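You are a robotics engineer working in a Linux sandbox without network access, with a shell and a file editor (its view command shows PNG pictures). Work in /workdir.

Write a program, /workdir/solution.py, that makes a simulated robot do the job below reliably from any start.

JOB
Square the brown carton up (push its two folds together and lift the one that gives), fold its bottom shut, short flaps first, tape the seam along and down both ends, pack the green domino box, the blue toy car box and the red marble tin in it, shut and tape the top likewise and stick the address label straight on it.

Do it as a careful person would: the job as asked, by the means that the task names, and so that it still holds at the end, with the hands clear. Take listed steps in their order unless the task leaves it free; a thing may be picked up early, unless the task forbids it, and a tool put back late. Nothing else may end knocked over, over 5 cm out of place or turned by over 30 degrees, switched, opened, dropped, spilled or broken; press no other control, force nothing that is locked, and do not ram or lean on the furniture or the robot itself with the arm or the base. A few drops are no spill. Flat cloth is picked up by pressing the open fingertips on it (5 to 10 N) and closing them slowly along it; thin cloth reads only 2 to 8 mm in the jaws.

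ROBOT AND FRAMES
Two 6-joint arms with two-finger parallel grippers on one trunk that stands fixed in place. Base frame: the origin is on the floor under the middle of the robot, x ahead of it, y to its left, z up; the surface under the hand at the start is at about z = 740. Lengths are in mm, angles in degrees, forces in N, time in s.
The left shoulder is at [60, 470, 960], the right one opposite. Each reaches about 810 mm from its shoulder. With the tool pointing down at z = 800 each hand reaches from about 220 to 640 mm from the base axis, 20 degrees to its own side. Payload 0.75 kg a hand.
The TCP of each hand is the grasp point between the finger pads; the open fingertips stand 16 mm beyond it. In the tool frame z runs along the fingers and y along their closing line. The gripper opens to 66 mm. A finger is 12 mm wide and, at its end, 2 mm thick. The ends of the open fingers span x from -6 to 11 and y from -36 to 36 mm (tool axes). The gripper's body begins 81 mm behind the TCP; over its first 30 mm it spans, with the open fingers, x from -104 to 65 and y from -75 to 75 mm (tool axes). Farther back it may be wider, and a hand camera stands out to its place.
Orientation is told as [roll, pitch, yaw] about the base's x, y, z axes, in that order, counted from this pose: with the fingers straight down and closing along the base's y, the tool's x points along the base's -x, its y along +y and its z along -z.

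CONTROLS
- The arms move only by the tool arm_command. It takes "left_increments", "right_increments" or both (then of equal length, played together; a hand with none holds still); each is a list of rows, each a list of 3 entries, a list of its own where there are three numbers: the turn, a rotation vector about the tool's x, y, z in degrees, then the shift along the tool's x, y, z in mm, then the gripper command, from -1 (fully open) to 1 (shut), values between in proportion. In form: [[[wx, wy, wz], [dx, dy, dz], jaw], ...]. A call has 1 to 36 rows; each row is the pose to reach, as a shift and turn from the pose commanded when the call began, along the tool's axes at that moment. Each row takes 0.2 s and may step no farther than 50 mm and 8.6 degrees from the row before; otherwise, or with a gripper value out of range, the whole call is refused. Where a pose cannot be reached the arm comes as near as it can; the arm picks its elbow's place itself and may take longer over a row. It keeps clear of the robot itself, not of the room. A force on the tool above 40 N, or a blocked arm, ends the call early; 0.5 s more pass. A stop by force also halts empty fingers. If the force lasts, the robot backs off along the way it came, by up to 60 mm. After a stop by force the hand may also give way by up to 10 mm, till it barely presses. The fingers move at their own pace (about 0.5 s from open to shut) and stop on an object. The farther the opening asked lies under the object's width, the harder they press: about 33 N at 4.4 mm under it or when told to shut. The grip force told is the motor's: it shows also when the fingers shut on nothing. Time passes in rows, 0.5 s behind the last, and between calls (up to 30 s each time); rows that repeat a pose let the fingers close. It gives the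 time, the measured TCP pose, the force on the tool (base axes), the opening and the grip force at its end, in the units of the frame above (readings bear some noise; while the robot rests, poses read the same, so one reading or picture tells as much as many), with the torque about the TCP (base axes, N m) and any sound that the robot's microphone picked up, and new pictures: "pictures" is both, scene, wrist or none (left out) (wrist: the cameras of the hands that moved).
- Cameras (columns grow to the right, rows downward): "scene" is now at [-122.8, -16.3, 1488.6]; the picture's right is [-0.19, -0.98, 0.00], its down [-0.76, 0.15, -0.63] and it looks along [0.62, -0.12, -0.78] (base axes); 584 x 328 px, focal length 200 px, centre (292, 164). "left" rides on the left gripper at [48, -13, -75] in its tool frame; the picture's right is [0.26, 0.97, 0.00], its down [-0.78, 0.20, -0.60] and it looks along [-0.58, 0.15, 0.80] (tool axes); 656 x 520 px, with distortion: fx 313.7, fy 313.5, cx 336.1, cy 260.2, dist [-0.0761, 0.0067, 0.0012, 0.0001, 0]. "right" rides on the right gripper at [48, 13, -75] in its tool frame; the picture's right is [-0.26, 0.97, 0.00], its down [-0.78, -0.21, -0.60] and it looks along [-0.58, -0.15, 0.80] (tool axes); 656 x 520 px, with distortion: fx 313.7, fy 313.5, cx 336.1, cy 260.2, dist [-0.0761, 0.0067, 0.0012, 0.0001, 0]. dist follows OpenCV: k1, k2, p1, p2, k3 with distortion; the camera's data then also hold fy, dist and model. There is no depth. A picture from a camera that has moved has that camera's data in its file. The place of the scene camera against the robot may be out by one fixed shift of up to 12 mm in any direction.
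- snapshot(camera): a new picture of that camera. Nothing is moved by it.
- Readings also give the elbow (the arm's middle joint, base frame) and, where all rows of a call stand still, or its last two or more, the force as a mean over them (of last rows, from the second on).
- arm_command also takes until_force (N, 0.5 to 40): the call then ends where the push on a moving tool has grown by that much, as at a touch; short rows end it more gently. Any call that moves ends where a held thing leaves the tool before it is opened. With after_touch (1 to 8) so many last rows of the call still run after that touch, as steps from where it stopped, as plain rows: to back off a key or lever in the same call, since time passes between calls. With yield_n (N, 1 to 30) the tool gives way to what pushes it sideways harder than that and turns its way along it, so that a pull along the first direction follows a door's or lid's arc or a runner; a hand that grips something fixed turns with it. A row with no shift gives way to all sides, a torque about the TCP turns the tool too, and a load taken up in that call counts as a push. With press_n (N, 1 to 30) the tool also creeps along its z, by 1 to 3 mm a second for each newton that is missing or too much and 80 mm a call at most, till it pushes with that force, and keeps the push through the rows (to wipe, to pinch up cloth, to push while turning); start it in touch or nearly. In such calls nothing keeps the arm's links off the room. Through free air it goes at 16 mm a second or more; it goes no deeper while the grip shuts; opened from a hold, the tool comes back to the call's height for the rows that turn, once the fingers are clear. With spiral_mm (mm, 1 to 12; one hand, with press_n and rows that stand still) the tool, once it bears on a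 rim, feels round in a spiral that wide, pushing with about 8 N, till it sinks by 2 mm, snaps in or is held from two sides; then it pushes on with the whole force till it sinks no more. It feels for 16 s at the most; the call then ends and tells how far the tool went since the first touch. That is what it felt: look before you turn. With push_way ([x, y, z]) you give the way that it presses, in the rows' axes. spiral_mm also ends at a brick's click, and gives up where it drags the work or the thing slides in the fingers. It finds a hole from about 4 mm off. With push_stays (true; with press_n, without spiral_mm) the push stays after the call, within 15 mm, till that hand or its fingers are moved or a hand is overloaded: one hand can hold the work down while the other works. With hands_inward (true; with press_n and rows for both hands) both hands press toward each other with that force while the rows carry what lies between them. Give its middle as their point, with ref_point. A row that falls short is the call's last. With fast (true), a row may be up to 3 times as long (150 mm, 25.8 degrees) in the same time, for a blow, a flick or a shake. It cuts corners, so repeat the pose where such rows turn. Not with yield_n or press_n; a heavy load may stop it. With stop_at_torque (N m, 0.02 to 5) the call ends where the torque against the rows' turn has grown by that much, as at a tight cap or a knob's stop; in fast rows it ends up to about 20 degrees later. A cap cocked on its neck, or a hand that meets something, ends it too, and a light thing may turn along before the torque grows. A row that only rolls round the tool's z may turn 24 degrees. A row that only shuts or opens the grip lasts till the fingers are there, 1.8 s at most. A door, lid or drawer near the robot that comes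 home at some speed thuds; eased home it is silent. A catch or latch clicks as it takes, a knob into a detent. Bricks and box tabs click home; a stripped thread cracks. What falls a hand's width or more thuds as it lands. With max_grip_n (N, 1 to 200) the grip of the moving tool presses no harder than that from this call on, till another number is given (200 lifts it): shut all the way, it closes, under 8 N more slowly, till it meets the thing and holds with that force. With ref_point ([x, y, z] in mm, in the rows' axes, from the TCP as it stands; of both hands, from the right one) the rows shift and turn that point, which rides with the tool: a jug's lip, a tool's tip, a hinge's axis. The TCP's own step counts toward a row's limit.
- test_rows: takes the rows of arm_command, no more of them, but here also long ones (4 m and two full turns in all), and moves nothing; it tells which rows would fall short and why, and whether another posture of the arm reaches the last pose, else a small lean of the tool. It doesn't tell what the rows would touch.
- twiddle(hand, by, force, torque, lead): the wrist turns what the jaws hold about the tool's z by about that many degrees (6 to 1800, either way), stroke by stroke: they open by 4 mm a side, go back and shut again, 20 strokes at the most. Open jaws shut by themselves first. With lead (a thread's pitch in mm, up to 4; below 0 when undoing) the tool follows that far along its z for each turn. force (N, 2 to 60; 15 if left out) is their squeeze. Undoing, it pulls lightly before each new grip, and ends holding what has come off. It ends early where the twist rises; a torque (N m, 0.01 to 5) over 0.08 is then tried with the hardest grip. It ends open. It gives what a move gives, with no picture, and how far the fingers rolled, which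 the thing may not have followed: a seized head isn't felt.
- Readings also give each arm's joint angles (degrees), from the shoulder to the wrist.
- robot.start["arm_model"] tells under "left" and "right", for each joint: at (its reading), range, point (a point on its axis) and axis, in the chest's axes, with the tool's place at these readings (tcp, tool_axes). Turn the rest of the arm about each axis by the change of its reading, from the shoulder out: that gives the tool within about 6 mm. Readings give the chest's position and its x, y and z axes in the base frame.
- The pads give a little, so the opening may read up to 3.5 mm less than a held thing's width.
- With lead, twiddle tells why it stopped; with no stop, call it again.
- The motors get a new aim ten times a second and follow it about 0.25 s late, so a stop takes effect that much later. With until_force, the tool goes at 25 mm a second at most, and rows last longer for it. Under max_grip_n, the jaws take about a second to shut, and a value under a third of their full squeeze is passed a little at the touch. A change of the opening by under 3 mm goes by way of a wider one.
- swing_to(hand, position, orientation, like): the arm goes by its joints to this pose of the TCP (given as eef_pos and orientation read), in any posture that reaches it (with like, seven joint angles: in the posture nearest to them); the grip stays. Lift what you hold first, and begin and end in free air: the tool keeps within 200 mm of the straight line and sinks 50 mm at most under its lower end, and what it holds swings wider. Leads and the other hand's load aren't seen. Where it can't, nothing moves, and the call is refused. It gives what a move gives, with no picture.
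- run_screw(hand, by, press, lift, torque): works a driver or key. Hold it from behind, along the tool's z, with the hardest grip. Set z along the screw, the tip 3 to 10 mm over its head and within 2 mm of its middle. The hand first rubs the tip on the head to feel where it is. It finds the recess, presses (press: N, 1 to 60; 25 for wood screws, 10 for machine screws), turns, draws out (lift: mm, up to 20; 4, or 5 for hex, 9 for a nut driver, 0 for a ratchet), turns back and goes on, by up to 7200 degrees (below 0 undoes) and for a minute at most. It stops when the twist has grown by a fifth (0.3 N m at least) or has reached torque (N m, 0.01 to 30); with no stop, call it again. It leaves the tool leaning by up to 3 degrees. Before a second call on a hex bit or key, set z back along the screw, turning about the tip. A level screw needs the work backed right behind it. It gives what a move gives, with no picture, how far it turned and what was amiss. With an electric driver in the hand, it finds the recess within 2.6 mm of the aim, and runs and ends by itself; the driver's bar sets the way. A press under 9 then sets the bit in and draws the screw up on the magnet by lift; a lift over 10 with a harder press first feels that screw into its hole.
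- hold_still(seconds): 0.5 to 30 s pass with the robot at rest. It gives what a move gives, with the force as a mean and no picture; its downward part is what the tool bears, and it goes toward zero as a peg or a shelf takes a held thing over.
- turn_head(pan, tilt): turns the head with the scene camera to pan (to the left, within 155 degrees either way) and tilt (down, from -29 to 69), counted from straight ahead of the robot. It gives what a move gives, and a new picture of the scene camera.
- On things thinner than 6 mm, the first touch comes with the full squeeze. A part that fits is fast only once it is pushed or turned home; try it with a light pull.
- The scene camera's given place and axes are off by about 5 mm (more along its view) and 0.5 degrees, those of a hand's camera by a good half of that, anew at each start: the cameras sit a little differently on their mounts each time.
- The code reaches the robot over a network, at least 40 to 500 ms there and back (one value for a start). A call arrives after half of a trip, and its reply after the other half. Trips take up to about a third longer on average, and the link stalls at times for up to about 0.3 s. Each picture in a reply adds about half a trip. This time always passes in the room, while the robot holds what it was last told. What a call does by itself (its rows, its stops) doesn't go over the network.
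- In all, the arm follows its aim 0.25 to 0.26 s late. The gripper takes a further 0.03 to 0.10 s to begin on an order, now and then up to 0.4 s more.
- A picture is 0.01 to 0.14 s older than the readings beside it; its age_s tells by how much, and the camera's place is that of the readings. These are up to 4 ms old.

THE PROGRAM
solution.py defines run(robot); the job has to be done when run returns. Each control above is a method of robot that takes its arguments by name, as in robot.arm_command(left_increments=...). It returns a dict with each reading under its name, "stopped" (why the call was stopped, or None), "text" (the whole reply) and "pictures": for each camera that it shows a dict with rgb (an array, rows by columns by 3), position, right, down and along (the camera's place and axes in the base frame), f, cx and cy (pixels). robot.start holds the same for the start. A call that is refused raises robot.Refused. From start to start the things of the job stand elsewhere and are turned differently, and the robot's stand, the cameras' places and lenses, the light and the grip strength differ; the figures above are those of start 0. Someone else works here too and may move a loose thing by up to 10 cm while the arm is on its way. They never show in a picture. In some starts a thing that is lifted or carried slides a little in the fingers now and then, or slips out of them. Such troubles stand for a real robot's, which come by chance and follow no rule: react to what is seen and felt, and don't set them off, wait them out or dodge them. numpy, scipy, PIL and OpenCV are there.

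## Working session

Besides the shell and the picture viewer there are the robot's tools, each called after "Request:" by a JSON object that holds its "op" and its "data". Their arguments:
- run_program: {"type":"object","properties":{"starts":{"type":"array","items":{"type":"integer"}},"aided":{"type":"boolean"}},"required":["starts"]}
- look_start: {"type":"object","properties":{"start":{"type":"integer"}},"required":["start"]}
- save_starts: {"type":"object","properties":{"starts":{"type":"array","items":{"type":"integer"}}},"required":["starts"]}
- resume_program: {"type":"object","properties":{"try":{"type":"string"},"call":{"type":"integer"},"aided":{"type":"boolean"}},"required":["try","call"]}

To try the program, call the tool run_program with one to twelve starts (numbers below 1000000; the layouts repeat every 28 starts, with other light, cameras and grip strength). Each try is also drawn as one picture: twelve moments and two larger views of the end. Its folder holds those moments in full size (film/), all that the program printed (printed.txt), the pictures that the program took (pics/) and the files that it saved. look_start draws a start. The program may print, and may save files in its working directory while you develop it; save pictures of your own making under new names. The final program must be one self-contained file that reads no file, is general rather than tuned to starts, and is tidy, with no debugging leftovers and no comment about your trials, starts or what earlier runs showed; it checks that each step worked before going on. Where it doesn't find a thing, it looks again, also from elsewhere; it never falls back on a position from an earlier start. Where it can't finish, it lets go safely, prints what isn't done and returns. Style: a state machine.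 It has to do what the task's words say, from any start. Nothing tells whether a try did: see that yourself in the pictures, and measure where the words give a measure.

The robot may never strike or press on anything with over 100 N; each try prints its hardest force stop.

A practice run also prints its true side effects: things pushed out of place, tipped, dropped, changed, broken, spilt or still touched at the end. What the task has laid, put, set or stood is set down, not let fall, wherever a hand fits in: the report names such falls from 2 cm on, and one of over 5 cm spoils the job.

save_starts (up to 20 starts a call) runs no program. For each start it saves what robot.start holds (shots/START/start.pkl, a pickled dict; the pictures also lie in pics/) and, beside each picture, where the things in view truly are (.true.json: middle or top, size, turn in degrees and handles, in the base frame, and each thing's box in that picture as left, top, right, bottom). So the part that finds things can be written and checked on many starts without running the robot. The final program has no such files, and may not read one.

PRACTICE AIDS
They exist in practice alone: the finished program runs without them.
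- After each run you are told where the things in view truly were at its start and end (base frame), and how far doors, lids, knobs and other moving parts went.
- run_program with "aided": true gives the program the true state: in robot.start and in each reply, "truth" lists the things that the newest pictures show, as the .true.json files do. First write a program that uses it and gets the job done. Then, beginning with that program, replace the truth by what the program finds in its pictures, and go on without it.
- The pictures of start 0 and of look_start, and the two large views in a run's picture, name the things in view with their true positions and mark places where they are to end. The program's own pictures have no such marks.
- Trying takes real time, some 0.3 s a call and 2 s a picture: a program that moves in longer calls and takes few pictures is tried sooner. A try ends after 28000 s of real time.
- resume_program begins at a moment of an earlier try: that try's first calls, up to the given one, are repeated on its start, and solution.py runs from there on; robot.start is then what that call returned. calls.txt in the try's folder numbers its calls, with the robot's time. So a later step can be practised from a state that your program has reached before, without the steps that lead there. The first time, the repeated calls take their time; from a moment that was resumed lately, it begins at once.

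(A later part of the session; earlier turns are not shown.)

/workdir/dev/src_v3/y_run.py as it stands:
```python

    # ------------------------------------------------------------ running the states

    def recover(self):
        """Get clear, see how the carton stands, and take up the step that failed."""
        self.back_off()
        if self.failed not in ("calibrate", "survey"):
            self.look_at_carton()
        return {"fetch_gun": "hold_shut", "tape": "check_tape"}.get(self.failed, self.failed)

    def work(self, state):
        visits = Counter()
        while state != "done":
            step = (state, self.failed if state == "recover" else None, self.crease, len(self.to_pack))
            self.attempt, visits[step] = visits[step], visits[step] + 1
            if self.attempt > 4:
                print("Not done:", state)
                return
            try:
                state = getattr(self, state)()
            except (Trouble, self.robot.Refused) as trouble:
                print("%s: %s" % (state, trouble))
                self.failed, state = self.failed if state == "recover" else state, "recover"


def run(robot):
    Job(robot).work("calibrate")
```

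```bash
cd /workdir && wc -l src/*.py && ls tools dev && cat src/h_job.py
```

```text
   220 src/a_geo.py
   108 src/b_route.py
   304 src/c_rig.py
   105 src/d_cam.py
   151 src/e_calib.py
   208 src/f_things.py
   209 src/g_bench.py
   666 src/h_job.py
    36 src/y_run.py
  2007 total
dev:
devlib.py
e1.py
e10.py
e11.py
e12.py
e13.py
e14.py
e15.py
e16.py
e17.py
e18.py
e19.py
e2.py
e20.py
e21.py
e22.py
e23.py
e24.py
e25.py
e26.py
e27.py
e28.py
e29.py
e3.py
e30.py
e31.py
e32.py
e33.py
e34.py
e35.py
e36.py
e37.py
e38.py
e39.py
e4.py
e40.py
e5.py
e6.py
e7.py
e8.py
e9.py
hx.py
kin.py
lib0.py
old_cam.py
src_v1
src_v2
src_v3
src_v4
x1.py
x41.py
x42.py
x43.py
x44.py
x45.py
xp.py

tools:
b2.py
b3.py
ba.py
base.py
c1.py
ct.py
design.py
design2.py
dry
dry.py
ed.py
edges.json
errs.py
extra.json
g1.py
g2.py
g3.py
lag1.py
lag2.py
lag3.py
lag4.py
last
lay.py
lay2.py
log
mk
mont.py
p0.py
p1.py
p2.py
p3.py
p4.py
p5.py
p6.py
p7.py
p8.py
study.py
sv.py
t.py
t2.py
t3.py
t4.py
t5.py
tp
tp.py

# ---------------------------------------------------------------- the job

ALL_LOOSE_THINGS = lattice((0, 1000), (-800, 800), (0, 825))
FOLD_SPOTS = 0, 15, -15, 30, -30    # where along a fold a hand may take it

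# How a thing goes into the carton: the hand's lean and its grip along the thing, the thing's place along the
# carton, and its sideways tilt on entering, landing and leaving. The tilt keeps the wide gripper between the flaps.
# All goes to the near end, so that the far flap can be folded right in.
Packing = namedtuple("Packing", "thing arm lean grip along entering landing leaving")


class Job(Bench):
    """The state machine. Each state acts, checks what came of it, and gives the next state."""

    def __init__(self, robot):
        super().__init__(robot)
        self.carton = Thing("carton", lying_carton, ["brown"], angles=[FLAT])
        self.gun = Thing("tape gun", tape_gun, ["red", "orange"], width=22,
                         unseen=np.vstack([drum(*ROLLER[:2], 13, 0, 58), lattice((-10,), (-40, 0), (5, 53))]))
        self.label = Thing("label", label, ["white"], yaws=range(-130, -45, 10),
                           unseen=lattice((-60, 60), (-27, 92), (0, 75)))
        dominoes = Thing("domino box", partial(cuboid, 140, 50, 36), ["green"], ["white"], width=49)
        car = Thing("toy car box", partial(cuboid, 110, 45, 40), ["blue"], ["white", "yellow"], width=44)
        marbles = Thing("marble tin", tin, ["red", "white"], width=55)
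        self.things = [self.carton, self.gun, dominoes, car, self.label, marbles]
        self.to_pack = [Packing(dominoes, self.left, 15, 18, -32, -25, -25, -31),
                        Packing(car, self.left, 20, 15, -12, 14, 3, 6),
                        Packing(marbles, self.right, -22, 0, -88, 24, 24, 27)]
        self.carton.yaws = self.label.yaws
        self.doubts = [20]                  # how far the carton's angles may be from what is expected
        self.crease = BOTTOM_UP
        self.folding_place = None           # where both hands reach the carton's ends from above
        self.work_place = None              # where they reach its long walls, and inside
        self.ends_down = False              # whether the upper short flaps have been folded right in
        self.taped = False                  # whether tape has been seen on the upper seam
        self.trouble = None                 # what last went wrong
        self.after_trouble = "calibrate"    # the state to go on from after recovering
        self.attempt = 0                    # how often the present step has been tried before

    # ------------------------------------------------------------ getting to know the cell

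    def calibrate(self):
        self.fences = [ALL_LOOSE_THINGS, instruction_card(NEAREST_EDGE)]
        self.park()
        views = [View(self.picture(), None, None)]
        for arm in self.arms:
            for q in CALIBRATION_VIEWS:
                self.travel(arm, q)
                views.append(View(self.picture(arm), arm, arm.q))
            self.park(arm)
        shared = adjust_bundle(self, views)
        for owner, arm in ((self, None), (self.left, self.left), (self.right, self.right)):
            cameras = [view.camera for view in views if view.arm is arm]
            owner.table_colour = table_colour(cameras)
            for camera in cameras:
                camera.table_colour = owner.table_colour
        level(self, [view.camera for view in views[1:]])
        if np.sum(shared[1:] < 15) > 4:
            raise Trouble("the cameras share too little to be calibrated")
        self.after_trouble = "survey"
        return "survey"

    def survey(self):
        scene = self.picture()
        for thing in self.things:
            self.find(thing, scene)
        edge = table_edge(scene)
        self.fences = [instruction_card(edge)]
        ahead = np.clip(edge + 95, 388, 412)
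        self.folding_place, self.work_place = place(ahead, -60, -90), place(ahead, -70, -40)
        self.after_trouble = "inspect"
        return "inspect"

    # ------------------------------------------------------------ watching the carton

    def inspect(self):
        """Look at the carton, and choose the step that it is ready for."""
        self.look_at_carton()
        if self.carton.shape is lying_carton:
            return "stand_up" if self.carton.angles[0] > 82 else "square" if self.carton.angles[0] > 5 else "make_room"
        near, far, right, left = self.carton.angles[1:]
        self.ends_down &= min(near, far) > 30
        if self.ends_down:
            self.carton.angles[1:3], self.doubts[1:3] = 95, (0, 0)
        out_of_reach, self.trouble = isinstance(self.trouble, OutOfReach), None
        if max(np.divide(self.carton.pose.gap(self.place), (24, 6))) > (0.4 if out_of_reach else 1):
            return "shift"
        if self.taped:
            return "turn_over" if self.crease == BOTTOM_UP else "stick_label"
        if self.crease == UPRIGHT and self.to_pack:
            return "pack"
        if self.ends_down and min(right, left) > 28:
            return "check_tape" if min(right, left) > 75 else "hold_shut"
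        if self.crease == BOTTOM_UP:
            return "fold_sides" if self.ends_down else "fold_bottom_ends"
        return "fold_sides" if self.ends_down and right > 28 else "fold_top"

    @property
    def place(self):
        return self.folding_place if self.crease == BOTTOM_UP and not self.ends_down else self.work_place

    def expect(self, pose, *angles):
        self.carton.pose, self.carton.angles = pose, V(*angles)

    def look_at_carton(self):
        """Measure the carton's pose and angles from both sides. Long flaps that were flat may have sprung up."""
        carton = self.carton
        for offset in (V(-80, 230, 330), V(-30, 180, 380), V(-140, 260, 300)):
            for arm in sorted(self.arms, key=lambda arm: norm(arm.tips - carton.middle)):
                self.point_camera(arm, carton.middle, offset * V(1, SIDE[arm.side], 1))
            cameras = [self.picture(arm) for arm in (self.left, self.right, None)]
            guesses = [(carton.angles, on_table(25, 12, *self.doubts))]
            if 90 in carton.angles[3:]:
                guesses = [(V(*carton.angles[:3], 90, 90), on_table(25, 12, 2, 0, 0, 0, 0)),
                           (np.minimum(carton.angles, (90, 95, 95, 48, 48)), on_table(25, 12, 2, 0, 0, 20, 20))][:2 - self.taped]
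            if self.confirm_best(carton, cameras, guesses, coarsest=32):
                return
            carton.yaws = carton.pose.yaw + np.arange(-80, 81, 10)
            self.find(carton)
        raise Trouble("the carton is not as expected")

    def approach(self, stages, jaw):
        """Bring hands to the first of the stages that they are to pass, and see that the carton has stayed put."""
        for arm in stages[0]:
            self.travel(arm, *(stage[arm] for stage in stages), jaw=jaw)
        self.settle(*stages[0])
        self.check_carton()

    def check_carton(self):
        if self.has_moved(self.carton, self.picture(), 16):
            raise Trouble("the carton has been moved")

    # ------------------------------------------------------------ squaring the carton

    def behind_fold(self, tube, angle, away=0, across=0):
        """The left hand against the fold that stays on the table, leaning clear of the rising wall."""
        lean, rise = np.interp(angle, (30, 60, 88), (14, 26, 50)), np.interp(angle, (25, 50), (-3, 6))
        tips = (-LENGTH / 2 - 6 * cosd(lean) - away, across, 11 * sind(lean) + rise)
        return within_reach("left", hand(tube, tips, slant(lean, 1, 0), (-1, 0, 0)))

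    def on_fold(self, tube, angle, away=0, across=0, overlap=20):
        """The open right hand at the fold that rises: the outer finger behind it, the inner one over the top wall."""
        lean = np.interp(angle, (0, 25, 90, 105, 135), (22, 18, 18, 8, 2))
        overlap = min(overlap, np.interp(angle, (0, 45, 80), (13, 16, 20)), 66 * sind(lean))
        top = 2 * CARD + WIDTH * sind(angle) + 1
        under = overlap * sind(min(lean, 90 - angle)) / cosd(min(lean, 90 - angle))
        outer = V(LENGTH / 2 + WIDTH * cosd(angle) + CARD * sind(angle) - under + away, across, top - overlap)
        return hand(tube, outer + 33 * V(-cosd(lean), 0, sind(lean)), slant(lean, -1, 0), (0, -1, 0))

    def make_room(self):
        """If a hand does not fit in behind a fold, draw the flat carton aside with a hand pressed on it."""
        right, flat, solids = self.right, self.carton.pose, Solids(self.surroundings(self.carton, table=False))

        def room(shift):
            rooms = (max(self.room([{arm: hold(flat.shifted(shift, 0, 0), FLAT, 10, across)}], solids) for across in FOLD_SPOTS)
                     for arm, hold in zip(self.arms, (self.behind_fold, self.on_fold)))
            return min(14, *rooms) - 0.2 * abs(shift)

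        def on_top(along, rise):
            return {right: hand(flat, (170 + along, 0, 2 * CARD + rise), slant(10, -1, 0), (1, 0, 0))}

        shift = max((0, 15, -15, 25, -25, 35), key=room)
        if shift == 0 or self.attempt > 1:
            return "loosen"
        self.approach([on_top(0, 40), on_top(shift, 0)], OPEN)
        self.move(on_top(0, 2), step=8)
        self.bear_down(right, 8)
        self.move({right: right.goal + 1.2 * shift * flat.R[:, 0]}, step=5, hold=2)
        self.move({right: right.goal + 50 * UP}, step=10, push={right: NO_PUSH})
        self.carton.pose = flat.shifted(shift, 0, 0)
        return "inspect"

    def lift_fold(self, start, last, overlap, most_force):
        """Push the two folds together and lift the one that gives. Gives the hands' poses as a function of the angle."""
        left, right, first, along = self.left, self.right, self.carton.pose, self.carton.pose.R[:, 0]
        holds = {left: self.behind_fold, right: partial(self.on_fold, overlap=overlap)}

        def slid(share, angle):
            """The tube slides along as it opens, so that the left hand has room to lean."""
            return first.shifted(share * WIDTH * (cosd(start) - cosd(min(angle, 88))), 0, 0)

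        spots = {arm: self.roomiest(FOLD_SPOTS, lambda across: [{arm: holds[arm](first, start, 8, across)}],
                                    self.carton, enough=10) for arm in self.arms}
        slide = self.roomiest(sorted((0.15, 0.3, 0.45, 0.6, 0.75), reverse=not self.attempt),
                              lambda share: [{left: self.behind_fold(slid(share, 88), 88, 0, spots[left])}], self.carton)
        tube = partial(slid, slide * (start < 60))

        def hands(angle, away=0, rise=0):
            return {arm: holds[arm](tube(angle), angle, away, spots[arm]) + rise * UP for arm in self.arms}

        def squeeze(angle):
            force = min(np.interp(angle, (9, 18, 25, 32, 40, 55, 70, 80), (29, 22, 16, 12, 9, 6, 4, 3)), most_force)
            return {left: force * along - np.interp(angle, (25, 40), (7, 0)) * UP, right: -force * along}

        for arm in self.arms:
            self.travel(arm, *(stage[arm] for stage in (hands(start, 10, 70), hands(start), hands(last))), jaw=SHUT if arm is left else OPEN)
        self.move(hands(start, 10, 22))
        self.settle(left, right, within=1.5)
        self.check_carton()
        self.move(hands(start, 10), step=5)
        self.settle(right, within=1)
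        self.move(hands(start, -3), step=4)
        self.press(squeeze(start), rows=6)
        stops = [start] + [angle for angle in (9, 18, 25, 32, 40, 55, 70, 88) if start < angle <= last]
        for lower, upper in zip(stops, stops[1:]):
            self.move([hands((lower + upper) / 2), hands(upper)], step=7, spin=4, push=squeeze(upper))
        self.expect(tube(last), last)
        return hands

    def let_fold_down(self, hands, first, last):
        along = self.carton.pose.R[:, 0]
        self.move([hands(angle) for angle in np.linspace(first, last, 6)], step=10, push={self.left: 4 * along, self.right: -4 * along})
        self.move([hands(last, 10), hands(last, 10, 50)], step=10, push={arm: NO_PUSH for arm in self.arms})
        slid_back = along @ (hands(last)[self.left].p - hands(first)[self.left].p)
        self.expect(self.carton.pose.shifted(slid_back, 0, 0), last)

    def loosen(self):
        """Open the flat tube a little, for good. It gives most easily to a fingertip right at the level of the crease."""
        hands = self.lift_fold(FLAT, 40, (7, 9.5, 5, 13, 7)[self.attempt], 20 + 4 * self.attempt)
        self.let_fold_down(hands, 40, 10)
        return "inspect"

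    def square(self):
        """Raise the fold, and bend the tube on so far that it springs back to square."""
        left, right, start, along = self.left, self.right, self.carton.angles[0], self.carton.pose.R[:, 0]

        def bend(first, last, push):
            self.move({right: [hands(angle)[right] for angle in np.linspace(first, last, 7)[1:]]}, step=9, push={right: push})

        hands = self.lift_fold(start, 88, 20, 20)
        if not self.confirm(self.carton, [self.picture()], on_table(15, 8, 15)) or self.carton.angles[0] < 74:
            self.let_fold_down(hands, 88, start)
            raise Trouble("the fold does not rise")
        self.press({left: NO_PUSH})
        self.bear_down(right, 13)
        self.move({left: [left.goal.shifted(0, 0, -20), left.goal.shifted(0, 0, -110) + 40 * UP]}, step=12)
        self.park(left)
        most = 137 + 3 * self.attempt
        for back in (92, 86):
            bend(90, 110, -along - 8 * UP)
            bend(110, most, -5 * UP)
            bend(most, back, -3 * UP)
        self.move({right: [hands(86, 6, 15)[right], hands(86, 30, 70)[right]]}, step=10, push={right: NO_PUSH})
        self.carton.angles[0] = 86
        return "inspect"

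    # ------------------------------------------------------------ turning the carton between both hands

    def carry(self, hands, way):
        """Squeeze the carton between the hands, take it along a way of frames and tilts, and let go."""
        left, right = self.arms
        stages = [hands(*stop) for stop in way]
< truncated lines 369-506 >
...essed, and so steadies the carton."""
        self.confirm(self.carton, [self.picture()], on_table(15, 6, *0 * self.carton.angles))
        self.fold_long([arm], along)

    def fold_sides(self):
        """Fold both long flaps at once, so that the light carton is not pushed away, unless one is half down already."""
        half_down = [arm for arm, angle in zip((self.right, self.left), self.carton.angles[3:]) if angle > 28]
        self.fold_long(half_down or self.arms, -30)
        if half_down:
            self.fold_second(self.other(half_down[0]), -30)
        self.release_long(-30)
        return "inspect"

    def fold_top(self):
        """The left hand holds the near flap down and steadies the carton, till a long flap lies over the short ones."""
        left, right = self.arms

        def near(angle, away=0):
            flap = Pose((CARD / 2 - END, 65, self.crease - 4), Ry(angle))
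            tips = flap.at(-CARD / 2 - away - 9 * abs(cosd(angle + 52)), 0, np.interp(angle, (30, 90), (52, 44)))
            return hand(self.carton.pose, tips, slant(52, 1, 0), (-1, 0, 0))

        arcs = [{left: near(min(angle, 104)), right: self.behind_short_flap(1, angle)} for angle in range(0, 127, 9)]
        self.approach([{left: near(0, 22), right: self.behind_short_flap(1, 0, 20)}] + arcs, OPEN)
        self.carton.angles[1:3], self.doubts[1:3] = 40, (15, 15)
        self.move(arcs[:11], step=10)
        self.move(arcs[11:], step=10, push={left: -5 * UP})
        self.pinch_ends({right: 1})
        self.grip({left: jaw_for(48)}, push={left: self.carton.pose.R @ V(0, -5, -5)})
        self.carton.angles[1:3] = 95
        self.fold_long([right], -60)
        self.grip({left: OPEN})
        self.move({left: left.goal.shifted(0, 0, -85)}, step=12, push={left: NO_PUSH})
        self.fold_second(left, -60)
        self.release_long(-60)
        return "inspect"

    # ------------------------------------------------------------ taping

    def hold_shut(self):
        """The right hand presses its long flap flat, and the left one takes both over, astride the seam."""
        left, right = self.arms

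        def astride(across, rise, lean):
            return hand(self.carton.pose, (-65, across, self.crease + rise), slant(lean, 1, 0), (-1, 0, 0))

        self.locate(self.gun, right)
        self.fold_long([right], 30)
        self.travel(left, astride(16, 100, 25), astride(0, 0, 34), jaw=OPEN)
        self.settle(left)
        self.move({left: [astride(16, 45, 30), astride(0, 4, 34)]}, step=8, push={left: -8 * UP})
        self.press({left: -22 * UP}, rows=4)
        self.move({right: right.goal.shifted(0, 0, -70)}, step=12, push={right: NO_PUSH})
        self.carton.angles[3:] = 90
        from_above = self.view(right, self.carton.pose.at(30, 0, self.crease), 220 * UP)
        if not self.confirm(self.carton, [from_above], on_table(12, 6, 2, 0, 0, 0, 0)):
            raise Trouble("the carton's top is not clear to see")
        if self.carton.pose.local(left.tips)[2] > self.crease + 16:
            raise Trouble("the flaps are not held down")
        return "fetch_gun"

    def gun_at(self, along, height, pitch, across=0):
        """The right tool's pose that has the gun's roller at that place by the carton, square to the nearest wall."""
        skew = Rz(-self.carton.angles[0] * (abs(along) > END))
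        roller = Pose((along, across, height), skew @ Ry(pitch) @ Rx(90))
        return self.carton.pose @ roller @ Pose(-ROLLER) @ self.right.hold.inv()

    def fetch_gun(self):
        """Pick the gun up. Its weight turns it in the fingers, so set its angle with its side plate against the carton."""
        right = self.right

        def grasp(lean):
            return Pose((-38, -17, 19), axes(slant(lean, 1, 0), x=V(1, 0, 0)))

        def by_wall(away, rise=0):
            return self.gun_at(80, self.crease - 30 + rise, 105, -FLANK - ROLLER[2] - away)

        self.pick_up(right, self.gun, [grasp(42), grasp(36)], 44, GUN_WEIGHT)
        self.travel(right, by_wall(55), by_wall(0))
        right.hold = grasp(32).inv()
        self.move({right: by_wall(0)}, step=10, spin=3)
        self.move({right: [by_wall(25), by_wall(25, 70)]})
        return "tape"

    def tape(self):
        """Roll tape up the far wall, along the seam and down the near wall, and cut it by pitching the gun."""
        left, right, carton, tool = self.left, self.right, self.carton.pose, self.gun_at
        top, wall = self.crease + CARD / 2, END + ROLLER_RADIUS
        foot, riding = top - TAPE_TAIL, top + ROLLER_RADIUS

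        def roll(along, height, pitch, push_along, push_up, **options):
            """Take the roller there while it pushes. Gives where it has got to."""
            push = carton.R @ V(push_along, 0, push_up + GUN_WEIGHT)
            brace = carton.R @ V(-0.7 * push_along * (abs(along) > END), 0, left.push[2])
            self.move({right: tool(along, height, pitch), left: left.goal}, push={right: push, left: brace}, **{"step": 6, "spin": 4, **options})
            return carton.local(self.gun.pose.at(ROLLER))[::2]

        way = ((wall, top + 40, 90), (wall + 20, top, 120), (0, top, 90), (-wall, top, 38), (-wall, foot, 28))
        self.travel(right, *(tool(*stop) for stop in way))
        self.check_hold(right, left, None)
        steep = self.roomiest((135, 130, 125, 120), lambda pitch: [{right: tool(wall + 20, foot, pitch)}, {right: tool(wall, top + 25, pitch)}],
                              self.carton, enough=10, table=True)
        shallow = self.roomiest((20, 24, 28, 32, 36), lambda pitch: [{right: tool(-wall - 12, z, pitch)} for z in (top, foot)],
                                self.carton, enough=10, table=True)
        self.move({right: [tool(wall + 24, top + 15, 105), tool(wall + 20, foot + 20, steep - 5)]})
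        snug = right.gap
        for force in (8, 11, 14):
            roll(wall + 14, foot + 5, steep, 0, 0, step=20)
            self.settle(right, within=1.5)
            self.sounds.clear()
            roll(wall, foot + 5, steep, 0, 0)
            far, _ = roll(wall, foot + 5, steep, -force, 0, hold=2)
            roll(far, top, steep, -force, 3)
            if "rip" in self.sounds:
                break
            roll(wall + 14, top, steep, 0, 0)
        else:
            raise Trouble("the tape does not take")
        for above in riding + np.arange(2, 45, 6):
            # The push prises the fingers apart, and the roller trails below its reading by that.
            if roll(far - 3, above, steep, -6, 3)[1] - 5 - 6.5 * (right.gap - snug) > riding - 3:
                break
        roll(END - 6, above - 5, steep - 5, -3, 0)
        if roll(END - 12, riding + 1, 120, -3, -7)[1] < top - 3:
            raise Trouble("the roller does not get over the edge")
        _, height = roll(80, riding, 100, -3, -9)
        roll(28, height, 95, -3, -9)
        self.hold_aside()
        roll(-60, height, 78, -3, -10)
        roll(-wall - 10, height, 66, -2, -10)
        for force in (13, 16, 19):
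            # The roller springs off the edge, and the tape goes on only from near where it last stuck.
            roll(-wall - 12, top, shallow, 0, 0, step=12, spin=6)
            self.settle(right, within=3)
            roll(-wall, top - 3, shallow, force - 1, 0, hold=1)
            near, _ = roll(-wall, top - 20, shallow, force, 0)
            roll(near, foot + 6, shallow + 2, force, 0, hold=1)
            roll(near, foot - 3, 40, force, 0, spin=3)
            roll(near, foot - 10, 56, force - 1, 0, spin=2)
            roll(-wall - 24, foot, 55, 0, 0)
            if "snap" in self.sounds:
                break
        self.move({right: tool(-wall - 34, top + 60, 55)})
        self.press({left: NO_PUSH}, rows=2)
        self.move({left: left.goal.shifted(0, 0, -80)})
        self.put_back(right)
        return "inspect"

    def hold_aside(self):
        """Move the left hand out of the gun's way, and let it hold the carton from beside the tape."""
        left = self.left
        beside = hand(self.carton.pose, (-30, 69, self.crease + 4), slant(42, cosd(50), -sind(50)), (-cosd(50), sind(50), 0))
        self.press({left: NO_PUSH}, rows=2)
        self.move({left: left.goal + 25 * UP}, jaws={left: [SHUT]})
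        self.move({left: [beside + 23 * UP, beside]})
        self.press({left: -22 * UP})

    def check_tape(self):
        """All along the seam and down both walls, the tape's colour has to stand out from the card beside it."""
        carton, top = self.carton.pose, self.crease + CARD / 2
        middle, sides = range(-12, 13, 3), [y for y in range(-66, 67, 3) if abs(y) > 44]
        for end in (-1, 1):
            camera = self.view(self.right, carton.at(end * END, 0, top - 10), carton.R @ V(90 * end, -70, 160))
            for along, depth in [(along, 0) for along in range(0, 109, 12)] + [(END, depth) for depth in (12, 21, 30)]:
                tape, card = (camera.warmth(carton.at(lattice((end * along,), ys, (top - depth,)))) for ys in (middle, sides))
                if tape < card + 0.25:
                    return "hold_shut"
        self.taped, self.carton.angles[3:] = True, 90
        return "turn_over" if self.crease == BOTTOM_UP else "stick_label"

    # ------------------------------------------------------------ packing

    def pack(self):
        thing, arm, lean, grip, along, entering, landing, leaving = self.to_pack[0]
        size = np.ptp(thing.points, axis=0)
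        grasps = [hand(Pose((0, 0, size[2]), Rz(yaw)), (grip, 0, -16), slant(lean, 1, 0), (-1, 0, 0)) for yaw in (0, 180)]
        self.pick_up(arm, thing, grasps, 66, 1.5, range(0, 180, 20) if thing.shape is tin else SKEWS)
        carton, across = self.carton.pose, (0, 4, -4, 7)[self.attempt % 4]

        def lowered(height):
            """The tool when the thing is that far above the carton's floor. It passes the flaps' edges nearer the middle."""
            tilt = np.interp(height, (8, 55, 125, 175), (landing, entering, entering, entering / 2))
            middle = np.interp(height, (125, 175), (along, 0.75 * along))
            tool = Pose((0, 0, 0), Rx(tilt) @ axes(slant(lean, 1, 0), x=V(-1, 0, 0)))
            load = tool.at(arm.load)
            tool += V(middle - load[:, 0].mean(), across - tool.at(0, 0, -86)[1], 2 * CARD + height - load[:, 2].min())
            return within_reach(arm.side, carton @ tool, 592)

        self.travel(arm, lowered(215), lowered(150), lowered(0))
        self.check_hold(arm, arm)
        self.settle(arm)
        self.check_carton()
        self.move({arm: [lowered(175), lowered(140)]}, step=15)
        self.settle(arm)
        heights = [110, 85, 60, 35, 10]
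        for i, height in enumerate(heights):
            self.move({arm: lowered(height)}, step=10)
            if arm.pose.p[2] - arm.goal.p[2] > 13:
                self.move({arm: [lowered(h) for h in heights[i::-1] + [125, 175, 215]]}, step=15)
                raise Trouble("something is in the way of the %s" % thing.name)
        self.move({arm: lowered(-1)}, step=4, push={arm: NO_PUSH})
        aside = arm.goal.turned((leaving - landing) * carton.R[:, 0], arm.goal.at(0, 0, -86))
        way_out = [aside, aside.shifted(0, 0, -18)] + [lowered(h) for h in (55, 125, 175, 200)]
        self.let_go(arm)
        self.move({arm: way_out}, step=12)
        return "check_packed"

    def check_packed(self):
        """The thing's colour has to show inside the carton."""
        thing, arm = self.to_pack[0][:2]
        camera = self.view(arm, self.carton.pose.at(-20, 0, 40), 300 * UP)
        inside = self.carton.pose.at(lattice(range(-116, 117, 3), range(-81, 82, 3), (45,)))
        if camera.share(thing.colours[0], inside)[0] > 0.003:
            self.things.remove(thing)
            self.to_pack.pop(0)
        else:
            thing.pose = None
        return "inspect"

    # ------------------------------------------------------------ the label

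    def stick_label(self):
        """Pinch the label's free edge, peel it off, lay its other edge on the carton and press it on."""
        left, right, sticker = self.left, self.right, self.label

        def pinch(frame, twist, back=0):
            tool = Pose((0, -36, 72), Rx(-25) @ Rz(twist) @ axes(V(0, 1, 0), x=V(1, 0, 0)))
            return frame @ tool.shifted(0, 0, -16 - back)

        def presser(along, rise):
            return hand(top, (along, 0, rise), slant(20, -0.9, 0.44), (-1, 0, 0))

        top = self.carton.pose.shifted(0, -8, self.crease + CARD / 2)
        laid = top @ Pose((8, 0, 36 - 72), Rz(-90))
        self.locate(sticker, left)
        feeder = sticker.pose
        twist = self.roomiest((0, 10, -10, 18, -18, 26, -26, 34, -34),
                              lambda t: [{left: pinch(feeder, t, back)} for back in (45, 0)], sticker, enough=24)
        self.travel(left, pinch(feeder, twist, 45), pinch(feeder, twist), jaw=jaw_for(30))
        self.settle(left, within=1.5)
        self.move({left: pinch(feeder, twist)}, step=6)
        self.settle(left, within=1.5)
        self.grip({left: SHUT})
        self.move({left: pinch(feeder.shifted(0, 0, 15), twist)}, step=3)
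        self.move({left: pinch(feeder.shifted(0, -15, 45), twist)}, step=5)
        self.move({left: pinch(feeder.shifted(0, -45, 120), twist)}, step=10)
        self.travel(left, pinch(laid + 75 * UP, twist), pinch(laid, twist))
        self.move({left: pinch(laid + 20 * UP, twist)}, step=10)
        self.settle(left, within=1.5)
        self.move({left: pinch(laid, twist)}, step=4)
        self.travel(right, presser(32, 35), presser(32, 0), jaw=jaw_for(50))
        self.move({right: presser(32, 1)}, step=6)
        self.press({right: -8 * UP})
        self.move({left: left.goal + 5 * UP}, jaws={left: [jaw_for(12)]}, hold=2)
        self.move({left: pinch(laid + 5 * UP, twist, 30)}, step=4)
        self.move({left: left.goal.shifted(0, 0, -40) + 70 * UP})
        self.park(left)
        for along in (0, -34):
            self.move({right: [right.goal + 30 * UP, presser(along, 30)]}, push={right: NO_PUSH})
            self.move({right: presser(along, 1)}, step=6)
            self.press({right: -8 * UP})
        self.move({right: right.goal + 60 * UP}, push={right: NO_PUSH})
        return "check_label"

    def check_label(self):
        """The label has to lie on the carton, in line with its edges."""
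        top = self.carton.pose.shifted(0, 0, self.crease + CARD / 2)
        camera = self.view(self.right, top.p, V(-20, -40, 220))
        stuck = Thing("label", partial(cuboid, *LABEL, 0.2), ["white"], yaws=top.yaw + np.arange(45, 136, 10))
        match = search(stuck, camera, level=top.p[2])
        if match.quality < 0.5 or np.abs(top.local(stuck.pose.p)).max() > FLANK:
            return "inspect"
        if abs(wrap(stuck.pose.yaw - top.yaw, 90)) > 10:
            print("Not done: the label is on the carton, but not straight.")
        self.park()
        return "done"
```

```bash
cd /workdir && sed -n 228,375p src/h_job.py
```

```text
        def bend(first, last, push):
            self.move({right: [hands(angle)[right] for angle in np.linspace(first, last, 7)[1:]]}, step=9, push={right: push})

        hands = self.lift_fold(start, 88, 20, 20)
        if not self.confirm(self.carton, [self.picture()], on_table(15, 8, 15)) or self.carton.angles[0] < 74:
            self.let_fold_down(hands, 88, start)
            raise Trouble("the fold does not rise")
        self.press({left: NO_PUSH})
        self.bear_down(right, 13)
        self.move({left: [left.goal.shifted(0, 0, -20), left.goal.shifted(0, 0, -110) + 40 * UP]}, step=12)
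        self.park(left)
        most = 137 + 3 * self.attempt
        for back in (92, 86):
            bend(90, 110, -along - 8 * UP)
            bend(110, most, -5 * UP)
            bend(most, back, -3 * UP)
        self.move({right: [hands(86, 6, 15)[right], hands(86, 30, 70)[right]]}, step=10, push={right: NO_PUSH})
        self.carton.angles[0] = 86
        return "inspect"

    # ------------------------------------------------------------ turning the carton between both hands

    def carry(self, hands, way):
        """Squeeze the carton between the hands, take it along a way of frames and tilts, and let go."""
        left, right = self.arms
        stages = [hands(*stop) for stop in way]

        def beside(stop, away, rise):
            return {arm: within_reach(arm.side, pose + rise * UP) for arm, pose in hands(*stop, away).items()}

        def squeeze(stage):
            inward = 8 * unit(stage[right].p - stage[left].p)
            return {left: inward, right: -inward}

        self.approach([beside(way[0], 28, 20)] + stages, jaw_for(42))
        self.move([beside(way[0], 12, 0), stages[0]], step=6)
        self.press(squeeze(stages[0]))
        if norm(right.pose.p - left.pose.p) < norm(stages[0][right].p - stages[0][left].p) - 12:
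            raise Trouble("the carton is not between the hands")
        self.move(stages[1], step=7, spin=4)
        self.move(stages[2:-1], spin=5, push=squeeze(stages[-1]))
        self.move(stages[-1], step=5)
        self.press({left: NO_PUSH, right: NO_PUSH})
        self.move([beside(way[-1], 14, 8), beside(way[-1], 34, 60)], step=10)

    def stand_up(self):
        """Tip the tube onto its top end, so that the bottom flaps point up."""
        def hands(frame, tilt, away=0):
            return {arm: hand(frame, (end * (END + away + 6 * sind(tilt)), 0, 0), slant(90 - tilt, -end, 0), (0, 0, -1))
                    for arm, end in zip(self.arms, (-1, 1))}

        lying = self.carton.pose.shifted(0, -18, 88)
        standing = self.folding_place @ Pose((0, 0, 152), Rx(-90))
        tilt = self.roomiest((30, 38, 22, 14), lambda t: [hands(lying, t, 28), hands(lying, t)], self.carton, table=True)
        turning = [((lying + 110 * UP).blend(standing + 46 * UP, t), 0) for t in np.linspace(0.2, 1, 5)]
        self.carry(hands, [(lying, tilt), (lying + 80 * UP, 0)] + turning + [(standing + 15 * UP, 0), (standing, 0)])
        self.carton.shape, self.doubts = partial(standing_carton, BOTTOM_UP), [5, 15, 15, 15, 15]
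        self.expect(self.folding_place, 0, 0, 0, 0, 0)
        return "inspect"

    def on_walls(self, half, twists, frame, tilt, away=0):
        """Both hands on the walls that lie across a frame's y axis, each tilted up and twisted about that axis."""
        return {arm: hand(frame @ Pose((0, 0, 0), Ry(twist)), (0, side * (half + away + 6 * sind(abs(tilt))), 0),
                          slant(90 - tilt, 0, -side), UP) for arm, side, twist in zip(self.arms, (1, -1), twists)}

    def turn_over(self):
        """Roll the carton over between the hands, onto its taped bottom."""
        start, end = self.carton.pose + 116 * UP, self.work_place @ Pose((0, 0, 73), Ry(180))
        rolling = [(Pose(self.work_place.p + 222 * UP, Rz(-22) @ Ry(-angle)), 0) for angle in range(0, 181, 15)]
        way = [(start, 40), (start + 30 * UP, 34)] + rolling + [(end + 15 * UP, -42), (end - 3 * UP, -42)]
        twists = self.roomiest(product((-18, -30, -6), (15, 28, 2)), lambda twists: [self.on_walls(FLANK, twists, *stop) for stop in way],
                               self.carton, enough=12, table=True)
        self.carry(partial(self.on_walls, FLANK, twists), way)
        self.crease, self.carton.shape, self.doubts = UPRIGHT, partial(standing_carton, UPRIGHT), [2, 5, 5, 5, 5]
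        self.carton.print_colours = ["green", "blue", "red"]
        self.expect(self.work_place, -self.carton.angles[0], 0, 0, 0, 0)
        self.ends_down = self.taped = False
        return "inspect"

    def shift(self):
        """Bring a carton that has been displaced back to its place, by the two walls that the hands reach best."""
        def way(half, tilt):
            start, end = (pose @ Pose((0, 0, self.crease - 45), Rz(90 * (half == END))) for pose in (self.carton.pose, self.place))
            return [(frame, tilt) for frame in (start, start + 10 * UP, end + 10 * UP, end)]

        def stages(option):
            tilt, half, twists = option
            return [self.on_walls(half, twists, *stop, away) for stop, away in zip(way(half, tilt), (20, 0, 0, 20))]

        options = product((42, 50, 30), (FLANK, END), product((0, 25, -25), repeat=2))
        tilt, half, twists = self.roomiest(options, stages, self.carton, table=True)
        self.carry(partial(self.on_walls, half, twists), way(half, tilt))
        self.carton.pose = self.place
        return "inspect"

    # ------------------------------------------------------------ folding the flaps

    def over_end(self, frame, along, rise):
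        """An open hand over an end of the carton, its fingers one behind the other along it."""
        return hand(frame, (along, 20, self.crease - 4 + rise), slant(15, 0, 1), (0, -1, 0))

    def behind_short_flap(self, end, angle, away=0):
        """The inner finger behind a short flap, so that the outer one stays outside the wall."""
        out = np.interp(angle, (0, 24, 90), (18, 4, 2)) + away
        along = END + 31.5 - 50 * sind(angle) + out * cosd(angle)
        return self.over_end(self.carton.pose, end * along, 50 * cosd(angle) + 2 * sind(angle))

    def pinch_ends(self, ends, goal=None):
        """Pinch short flaps against their walls: from there they spring back to level. Shift the carton by them; it lags in turning."""
        def hands(frame, along, rise):
            return {arm: self.over_end(frame, end * along, rise) for arm, end in ends.items()}

        start = self.carton.pose
        self.move(hands(start, END - 6, -30), jaws={arm: [jaw_for(14)] for arm in ends}, step=4, hold=2)
        if max(arm.gap for arm in ends) > 28:
            raise Trouble("a short flap does not go right in")
        if goal:
            self.move([hands(start.blend(goal, t), END - 6, -30) for t in np.linspace(0, 1, 13)[1:]])
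            self.carton.pose = goal
        self.move(hands(self.carton.pose, END - 12, -30), jaws={arm: [jaw_for(40)] for arm in ends}, hold=1)
        self.move([{arm: within_reach(arm.side, pose) for arm, pose in hands(self.carton.pose, along, rise).items()}
                   for along, rise in ((END - 12, 30), (END + 35, 70))], step=10)
        self.ends_down = True

    def behind_long_flap(self, arm, along, angle, away=0):
        side, (lean, half, x) = SIDE[arm.side], (28, 8, (0, -1, 0)) if arm is self.left else (35, 2, (-1, 0, 0))
        flap = self.carton.pose @ Pose((along, side * (FLANK - CARD / 2), self.crease), Rx(side * angle))
        tips = flap.at(0, side * (CARD / 2 + away + half * max(cosd(angle + lean), 0)), np.interp(angle, (45, 90), (56, 50)))
        return within_reach(arm.side, hand(self.carton.pose, self.carton.pose.local(tips), slant(lean, 0, -side), x))

    def fold_long(self, arms, along):
        """Fold long flaps down with shut fingers, and keep them pressed."""
        flaps = {arm: 4 if arm is self.left else 3 for arm in arms}
        starts = {arm: min(self.carton.angles[flap], 45) for arm, flap in flaps.items()}
        outside = [{arm: within_reach(arm.side, self.behind_long_flap(arm, along, start, 25 + start / 2) + rise * max(40 - start, 0))
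                    for arm, start in starts.items()} for rise in (UP, 0 * UP)]
        arcs = [{arm: self.behind_long_flap(arm, along, start + t * (92 - start)) for arm, start in starts.items()}
                for t in np.linspace(0, 1, 11)]
        self.approach(outside + arcs, SHUT)
        self.doubts[3:] = 25, 25
        self.move(outside[1:] + arcs, step=10)
        self.press({arm: -14 * UP for arm in arms})
        self.carton.angles[list(flaps.values())] = 90
        if max(self.carton.pose.local(arm.tips)[2] for arm in arms) > self.crease + 16:
            raise Trouble("a long flap does not go down")

    def release_long(self, along):
        arcs = [{arm: self.behind_long_flap(arm, along, angle, away) for arm in self.arms}
```

```bash
cd /workdir && cat src/g_bench.py src/y_run.py
```

```text
# ---------------------------------------------------------------- looking, picking up and putting down

PARK = V(0, 0, 90, 0, 85, 0)
NO_PUSH = np.zeros(3)
SKEWS = (0, 6, -6, 12, -12, 18, -18)


def slant(lean, x, y):
    """The direction that leans from straight down toward (x, y)."""
    return V(x * sind(lean), y * sind(lean), -cosd(lean))


def hand(frame, tips, pointing, x):
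    """The tool pose with the fingertips at a point of a frame, and the tool's z and x along its directions."""
    return frame @ Pose(tips, axes(pointing, x=V(*x))).shifted(0, 0, -16)


def place(x, y, yaw):
    return Pose((x, y, TABLE), Rz(yaw))


class Bench(Rig):
    """The robot with its skills for any loose thing."""

    @property
    def free_arms(self):
        return [arm for arm in self.arms if not arm.push.any()]

    def park(self, *arms):
        for arm in arms or self.free_arms:
            self.travel(arm, PARK, jaw=None if arm.held else OPEN)

    def view(self, arm, target, offset):
        self.point_camera(arm, target, offset)
        return self.picture(arm)

    def point_camera(self, arm, target, offset):
        """Bring a hand camera to about that offset from the target, with the target clear of the fingers."""
        obstacles = self.obstacles(arm)
        home = unit(SHOULDER[arm.side] + V(150, 0, 250) - target - offset)
        for eye in target + offset + np.outer((0, 35, 70, 110, 160), home):
            options = []
            for spin in range(0, 360, 15):
                camera = Pose(eye, axes(target - eye, x=V(0, 1, 0.01)) @ Rz(spin) @ Rx(-18))
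                options += [q for q in postures(arm.side, camera @ arm.mount.inv())[:1] if slack(q) > 6 and q[4] > 18]
            options.sort(key=lambda q: joint_length(q, V(*q[:3], 0, 70, 0)) + 0.5 * joint_length(q, arm.q_goal))
            for q in options:
                if clearance(arm, q, obstacles) > 30:
                    return self.travel(arm, q, jaw=None if arm.held else OPEN)
        raise Trouble("the %s camera cannot get a view" % arm.side)

    def in_the_way(self, thing):
        """Parts of other things that could be taken for this one."""
        return [part for other in self.things if other.pose and other is not thing
                and set(other.colours) & set(thing.colours + ["orange"] * ("brown" in thing.colours)) for part in other.parts()]

    def confirm(self, thing, cameras, spread, **options):
        """Fit the thing to pictures. If they do not bear that out, it is left as it was."""
        return self.confirm_best(thing, cameras, [(thing.angles, spread)], **options)

    def confirm_best(self, thing, cameras, guesses, seen=0.3, coarsest=16):
        """The same from several guesses, each of them angles and a spread."""
        before, results = thing.pose, [(0.6, thing.pose, thing.angles)]
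        for angles, spread in guesses:
            thing.pose, thing.angles = before, angles
            match = fit(thing, cameras, spread, self.in_the_way(thing), coarsest)
            results.append((match.quality * (match.seen >= seen), thing.pose, thing.angles))
        _, thing.pose, thing.angles = max(results, key=lambda result: result[0])
        return thing.pose is not before

    def spot(self, thing, camera):
        """Search one picture for the thing. If it is not there, it is left as it was."""
        before = thing.pose
        match = search(thing, camera, self.in_the_way(thing))
        if match.quality < 0.6 or match.seen < 0.45:
            thing.pose = before
        return thing.pose is not before

    def find(self, thing, scene=None):
        """Search the whole table: from the head, and then from both hands at several places."""
        if scene is None:
            self.park()
        if self.spot(thing, scene or self.picture()):
            return
        for arm, x, y in ((self.left, 450, 230), (self.right, 450, -400), (self.left, 450, -30), (self.right, 600, -150),
                          (self.left, 300, 200), (self.right, 300, -300)):
            if arm in self.free_arms:
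                if self.spot(thing, self.view(arm, V(x, y, TABLE), V(-60, 60 * SIDE[arm.side], 430))):
                    return
                self.park(arm)
        raise Trouble("the %s is not to be found" % thing.name)

    def locate(self, thing, arm):
        """Measure a small thing's pose from close by."""
        if not thing.pose:
            self.find(thing)
        for offset in (V(-60, 20, 240), V(-40, 90, 260), V(-130, -30, 280)):
            camera = self.view(arm, thing.middle, offset * V(1, SIDE[arm.side], 1))
            if self.confirm(thing, [camera], on_table(20, 15), seen=0.6):
                return
            self.find(thing)
        raise Trouble("the %s is not clear to see" % thing.name)

    def has_moved(self, thing, camera, by):
        """Whether a new picture shows that the thing is not where it was measured."""
        before, spread, others = thing.pose, on_table(by, 0.6 * by, *0 * thing.angles), self.in_the_way(thing)
        unmoved, match = (fit(thing, [camera], spread, others, coarsest) for coarsest in (0, 16))
        shift = np.linalg.norm(thing.pose.at(thing.points) - before.at(thing.points), axis=1).max()
        if shift < by or match.quality < max(0.6, unmoved.quality + 0.05):
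            thing.pose = before
        return match.seen > 0.15 and (thing.pose is not before or max(match.quality, unmoved.quality) < 0.45)

    def room(self, stages, solids):
        """The least clearance over poses of the hands; far below zero if one is out of reach."""
        least = 1e3
        for arm in stages[0]:
            try:
                q = self.posture_for(arm, [stage[arm] for stage in stages])
            except OutOfReach:
                return -1e3
            for stage in stages:
                q = nearest_posture(arm.side, stage[arm], q)
                least = min(least, clearance(arm, q, solids), 1.5 * abs(q[4]), 5 * slack(q), 35 * arm.reserve(q))
        return least

    def roomiest(self, options, stages_of, thing, enough=15.0, table=False):
        """The first option whose poses at a thing have room enough, or else the first with about the most."""
        rooms, solids = [], Solids(self.surroundings(thing, table=table))
        for option in options:
            rooms.append((self.room(stages_of(option), solids), option))
            if rooms[-1][0] >= enough:
                return option
        best = max(room for room, _ in rooms)
        return next(option for room, option in rooms if room > best - 2)

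    def pick_up(self, arm, thing, grasps, opening, weight, skews=SKEWS):
        """Take a thing by the best of some grasps, which are tool poses in its frame.

        Where room is short the hand comes askew, and the closing fingers turn the thing.
        """
        def tool(grasp, skew):
            return thing.pose @ grasp.turned(skew * UP, grasp.p)

        options = [(grasp, skew) for skew in skews for grasp in grasps]
        for _ in range(4):
            self.locate(thing, arm)
            grasp, skew = self.roomiest(options, lambda option: [{arm: tool(*option)}], thing, enough=12)
            q = self.posture_for(arm, [tool(grasp, skew)])
            self.travel(arm, raised(arm.side, q, 70))
            self.glide(arm, [raised(arm.side, q, thing.points[:, 2].max() + 16 - grasp.at(0, 0, 16)[2])], step=15)
            self.settle(arm, within=1.5)
            if not self.has_moved(thing, self.picture(arm), 6):
                self.glide(arm, [q], step=6, jaws={arm: [jaw_for(opening)]})
                self.settle(arm, within=2)
                if arm.blocked:
                    options.remove((grasp, skew))
                else:
                    self.grip({arm: SHUT})
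                    if abs(arm.gap - thing.width) < 5:
                        break
                    self.grip({arm: jaw_for(opening)})
            self.rise(arm, 70)
        else:
            raise Trouble("the %s could not be picked up" % thing.name)
        off = tool(grasp, skew).local(arm.pose.p) * V(1, 0, 1)
        arm.held, arm.hold, self.taken_at = thing, grasp.shifted(*off).inv(), arm.q
        self.rise(arm, 20, step=5, push={arm: weight * UP})
        self.rise(arm, 50)

    def rise(self, arm, by, step=15, **options):
        self.glide(arm, [raised(arm.side, arm.q_goal, by)], step=step, **options)

    def check_hold(self, arm, *viewers):
        """See whether the thing has slid or turned in the fingers, and allow for that."""
        thing = arm.held
        if arm.gap < thing.width / 2:
            raise Trouble("the %s has slipped out of the hand" % thing.name)
        if self.confirm(thing, [self.picture(viewer) for viewer in viewers], V(0, 10, 0, 10, 0, 6)):
            arm.hold = arm.pose.inv() @ thing.pose

    def let_go(self, arm):
        thing, arm.held = arm.held, None
        thing.pose = place(*thing.pose.p[:2], thing.pose.yaw)
        self.grip({arm: jaw_for(thing.width + 12)})

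    def put_back(self, arm):
        """Set what the hand holds down where it was taken from."""
        self.travel(arm, raised(arm.side, self.taken_at, 70))
        self.rise(arm, -56)
        self.settle(arm)
        self.rise(arm, -15, step=3, push={arm: NO_PUSH})
        self.let_go(arm)
        self.rise(arm, 80)

    def back_off(self):
        """Stop pushing, put down what is held, and get the hands clear."""
        for arm in self.arms:
            if arm.held and arm.gap < arm.held.width / 2:
                arm.held.pose, arm.held = None, None
            if clearance(arm, arm.q, self.obstacles(arm)) < 25:
                if not arm.held and arm.gap < 30:
                    self.grip({arm: jaw_for(min(arm.gap + 20, 36))})
                away = arm.goal.shifted(0, 0, -25)
                self.move({arm: [within_reach(arm.side, away + z * UP) for z in (5, 60)]}, step=10, push={arm: NO_PUSH})
        for arm in self.arms:
            if arm.held:
                self.put_back(arm)
        self.park()

    # ------------------------------------------------------------ running the states

    def recover(self):
        self.back_off()
        if self.crease == UPRIGHT and self.to_pack and not self.to_pack[0].thing.pose:
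            return "check_packed"
        return self.after_trouble

    def not_done(self):
        """The parts of the job that are still open."""
        bottom_up = self.crease == BOTTOM_UP
        parts = [("squaring the carton", self.carton.shape is lying_carton), ("shutting and taping its bottom", bottom_up and not self.taped),
                 *(("packing the " + packing.thing.name, True) for packing in self.to_pack),
                 ("shutting and taping its top", bottom_up or not self.taped), ("sticking the label on", True)]
        return ", ".join(name for name, is_open in parts if is_open)

    def work(self, state):
        visits = Counter()
        while state != "done":
            step = state, self.crease, len(self.to_pack)
            self.attempt, visits[step] = visits[step], visits[step] + 1
            if self.attempt >= {"inspect": 30, "recover": 10}.get(state, 5):
                with suppress(Trouble, self.robot.Refused):
                    self.back_off()
                print("Not done:", self.not_done())
                return
            try:
                state = getattr(self, state)()
            except (Trouble, self.robot.Refused) as trouble:
                print("%s: %s" % (state, trouble))
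                state, self.trouble = "recover", trouble


def run(robot):
    Job(robot).work("calibrate")
```

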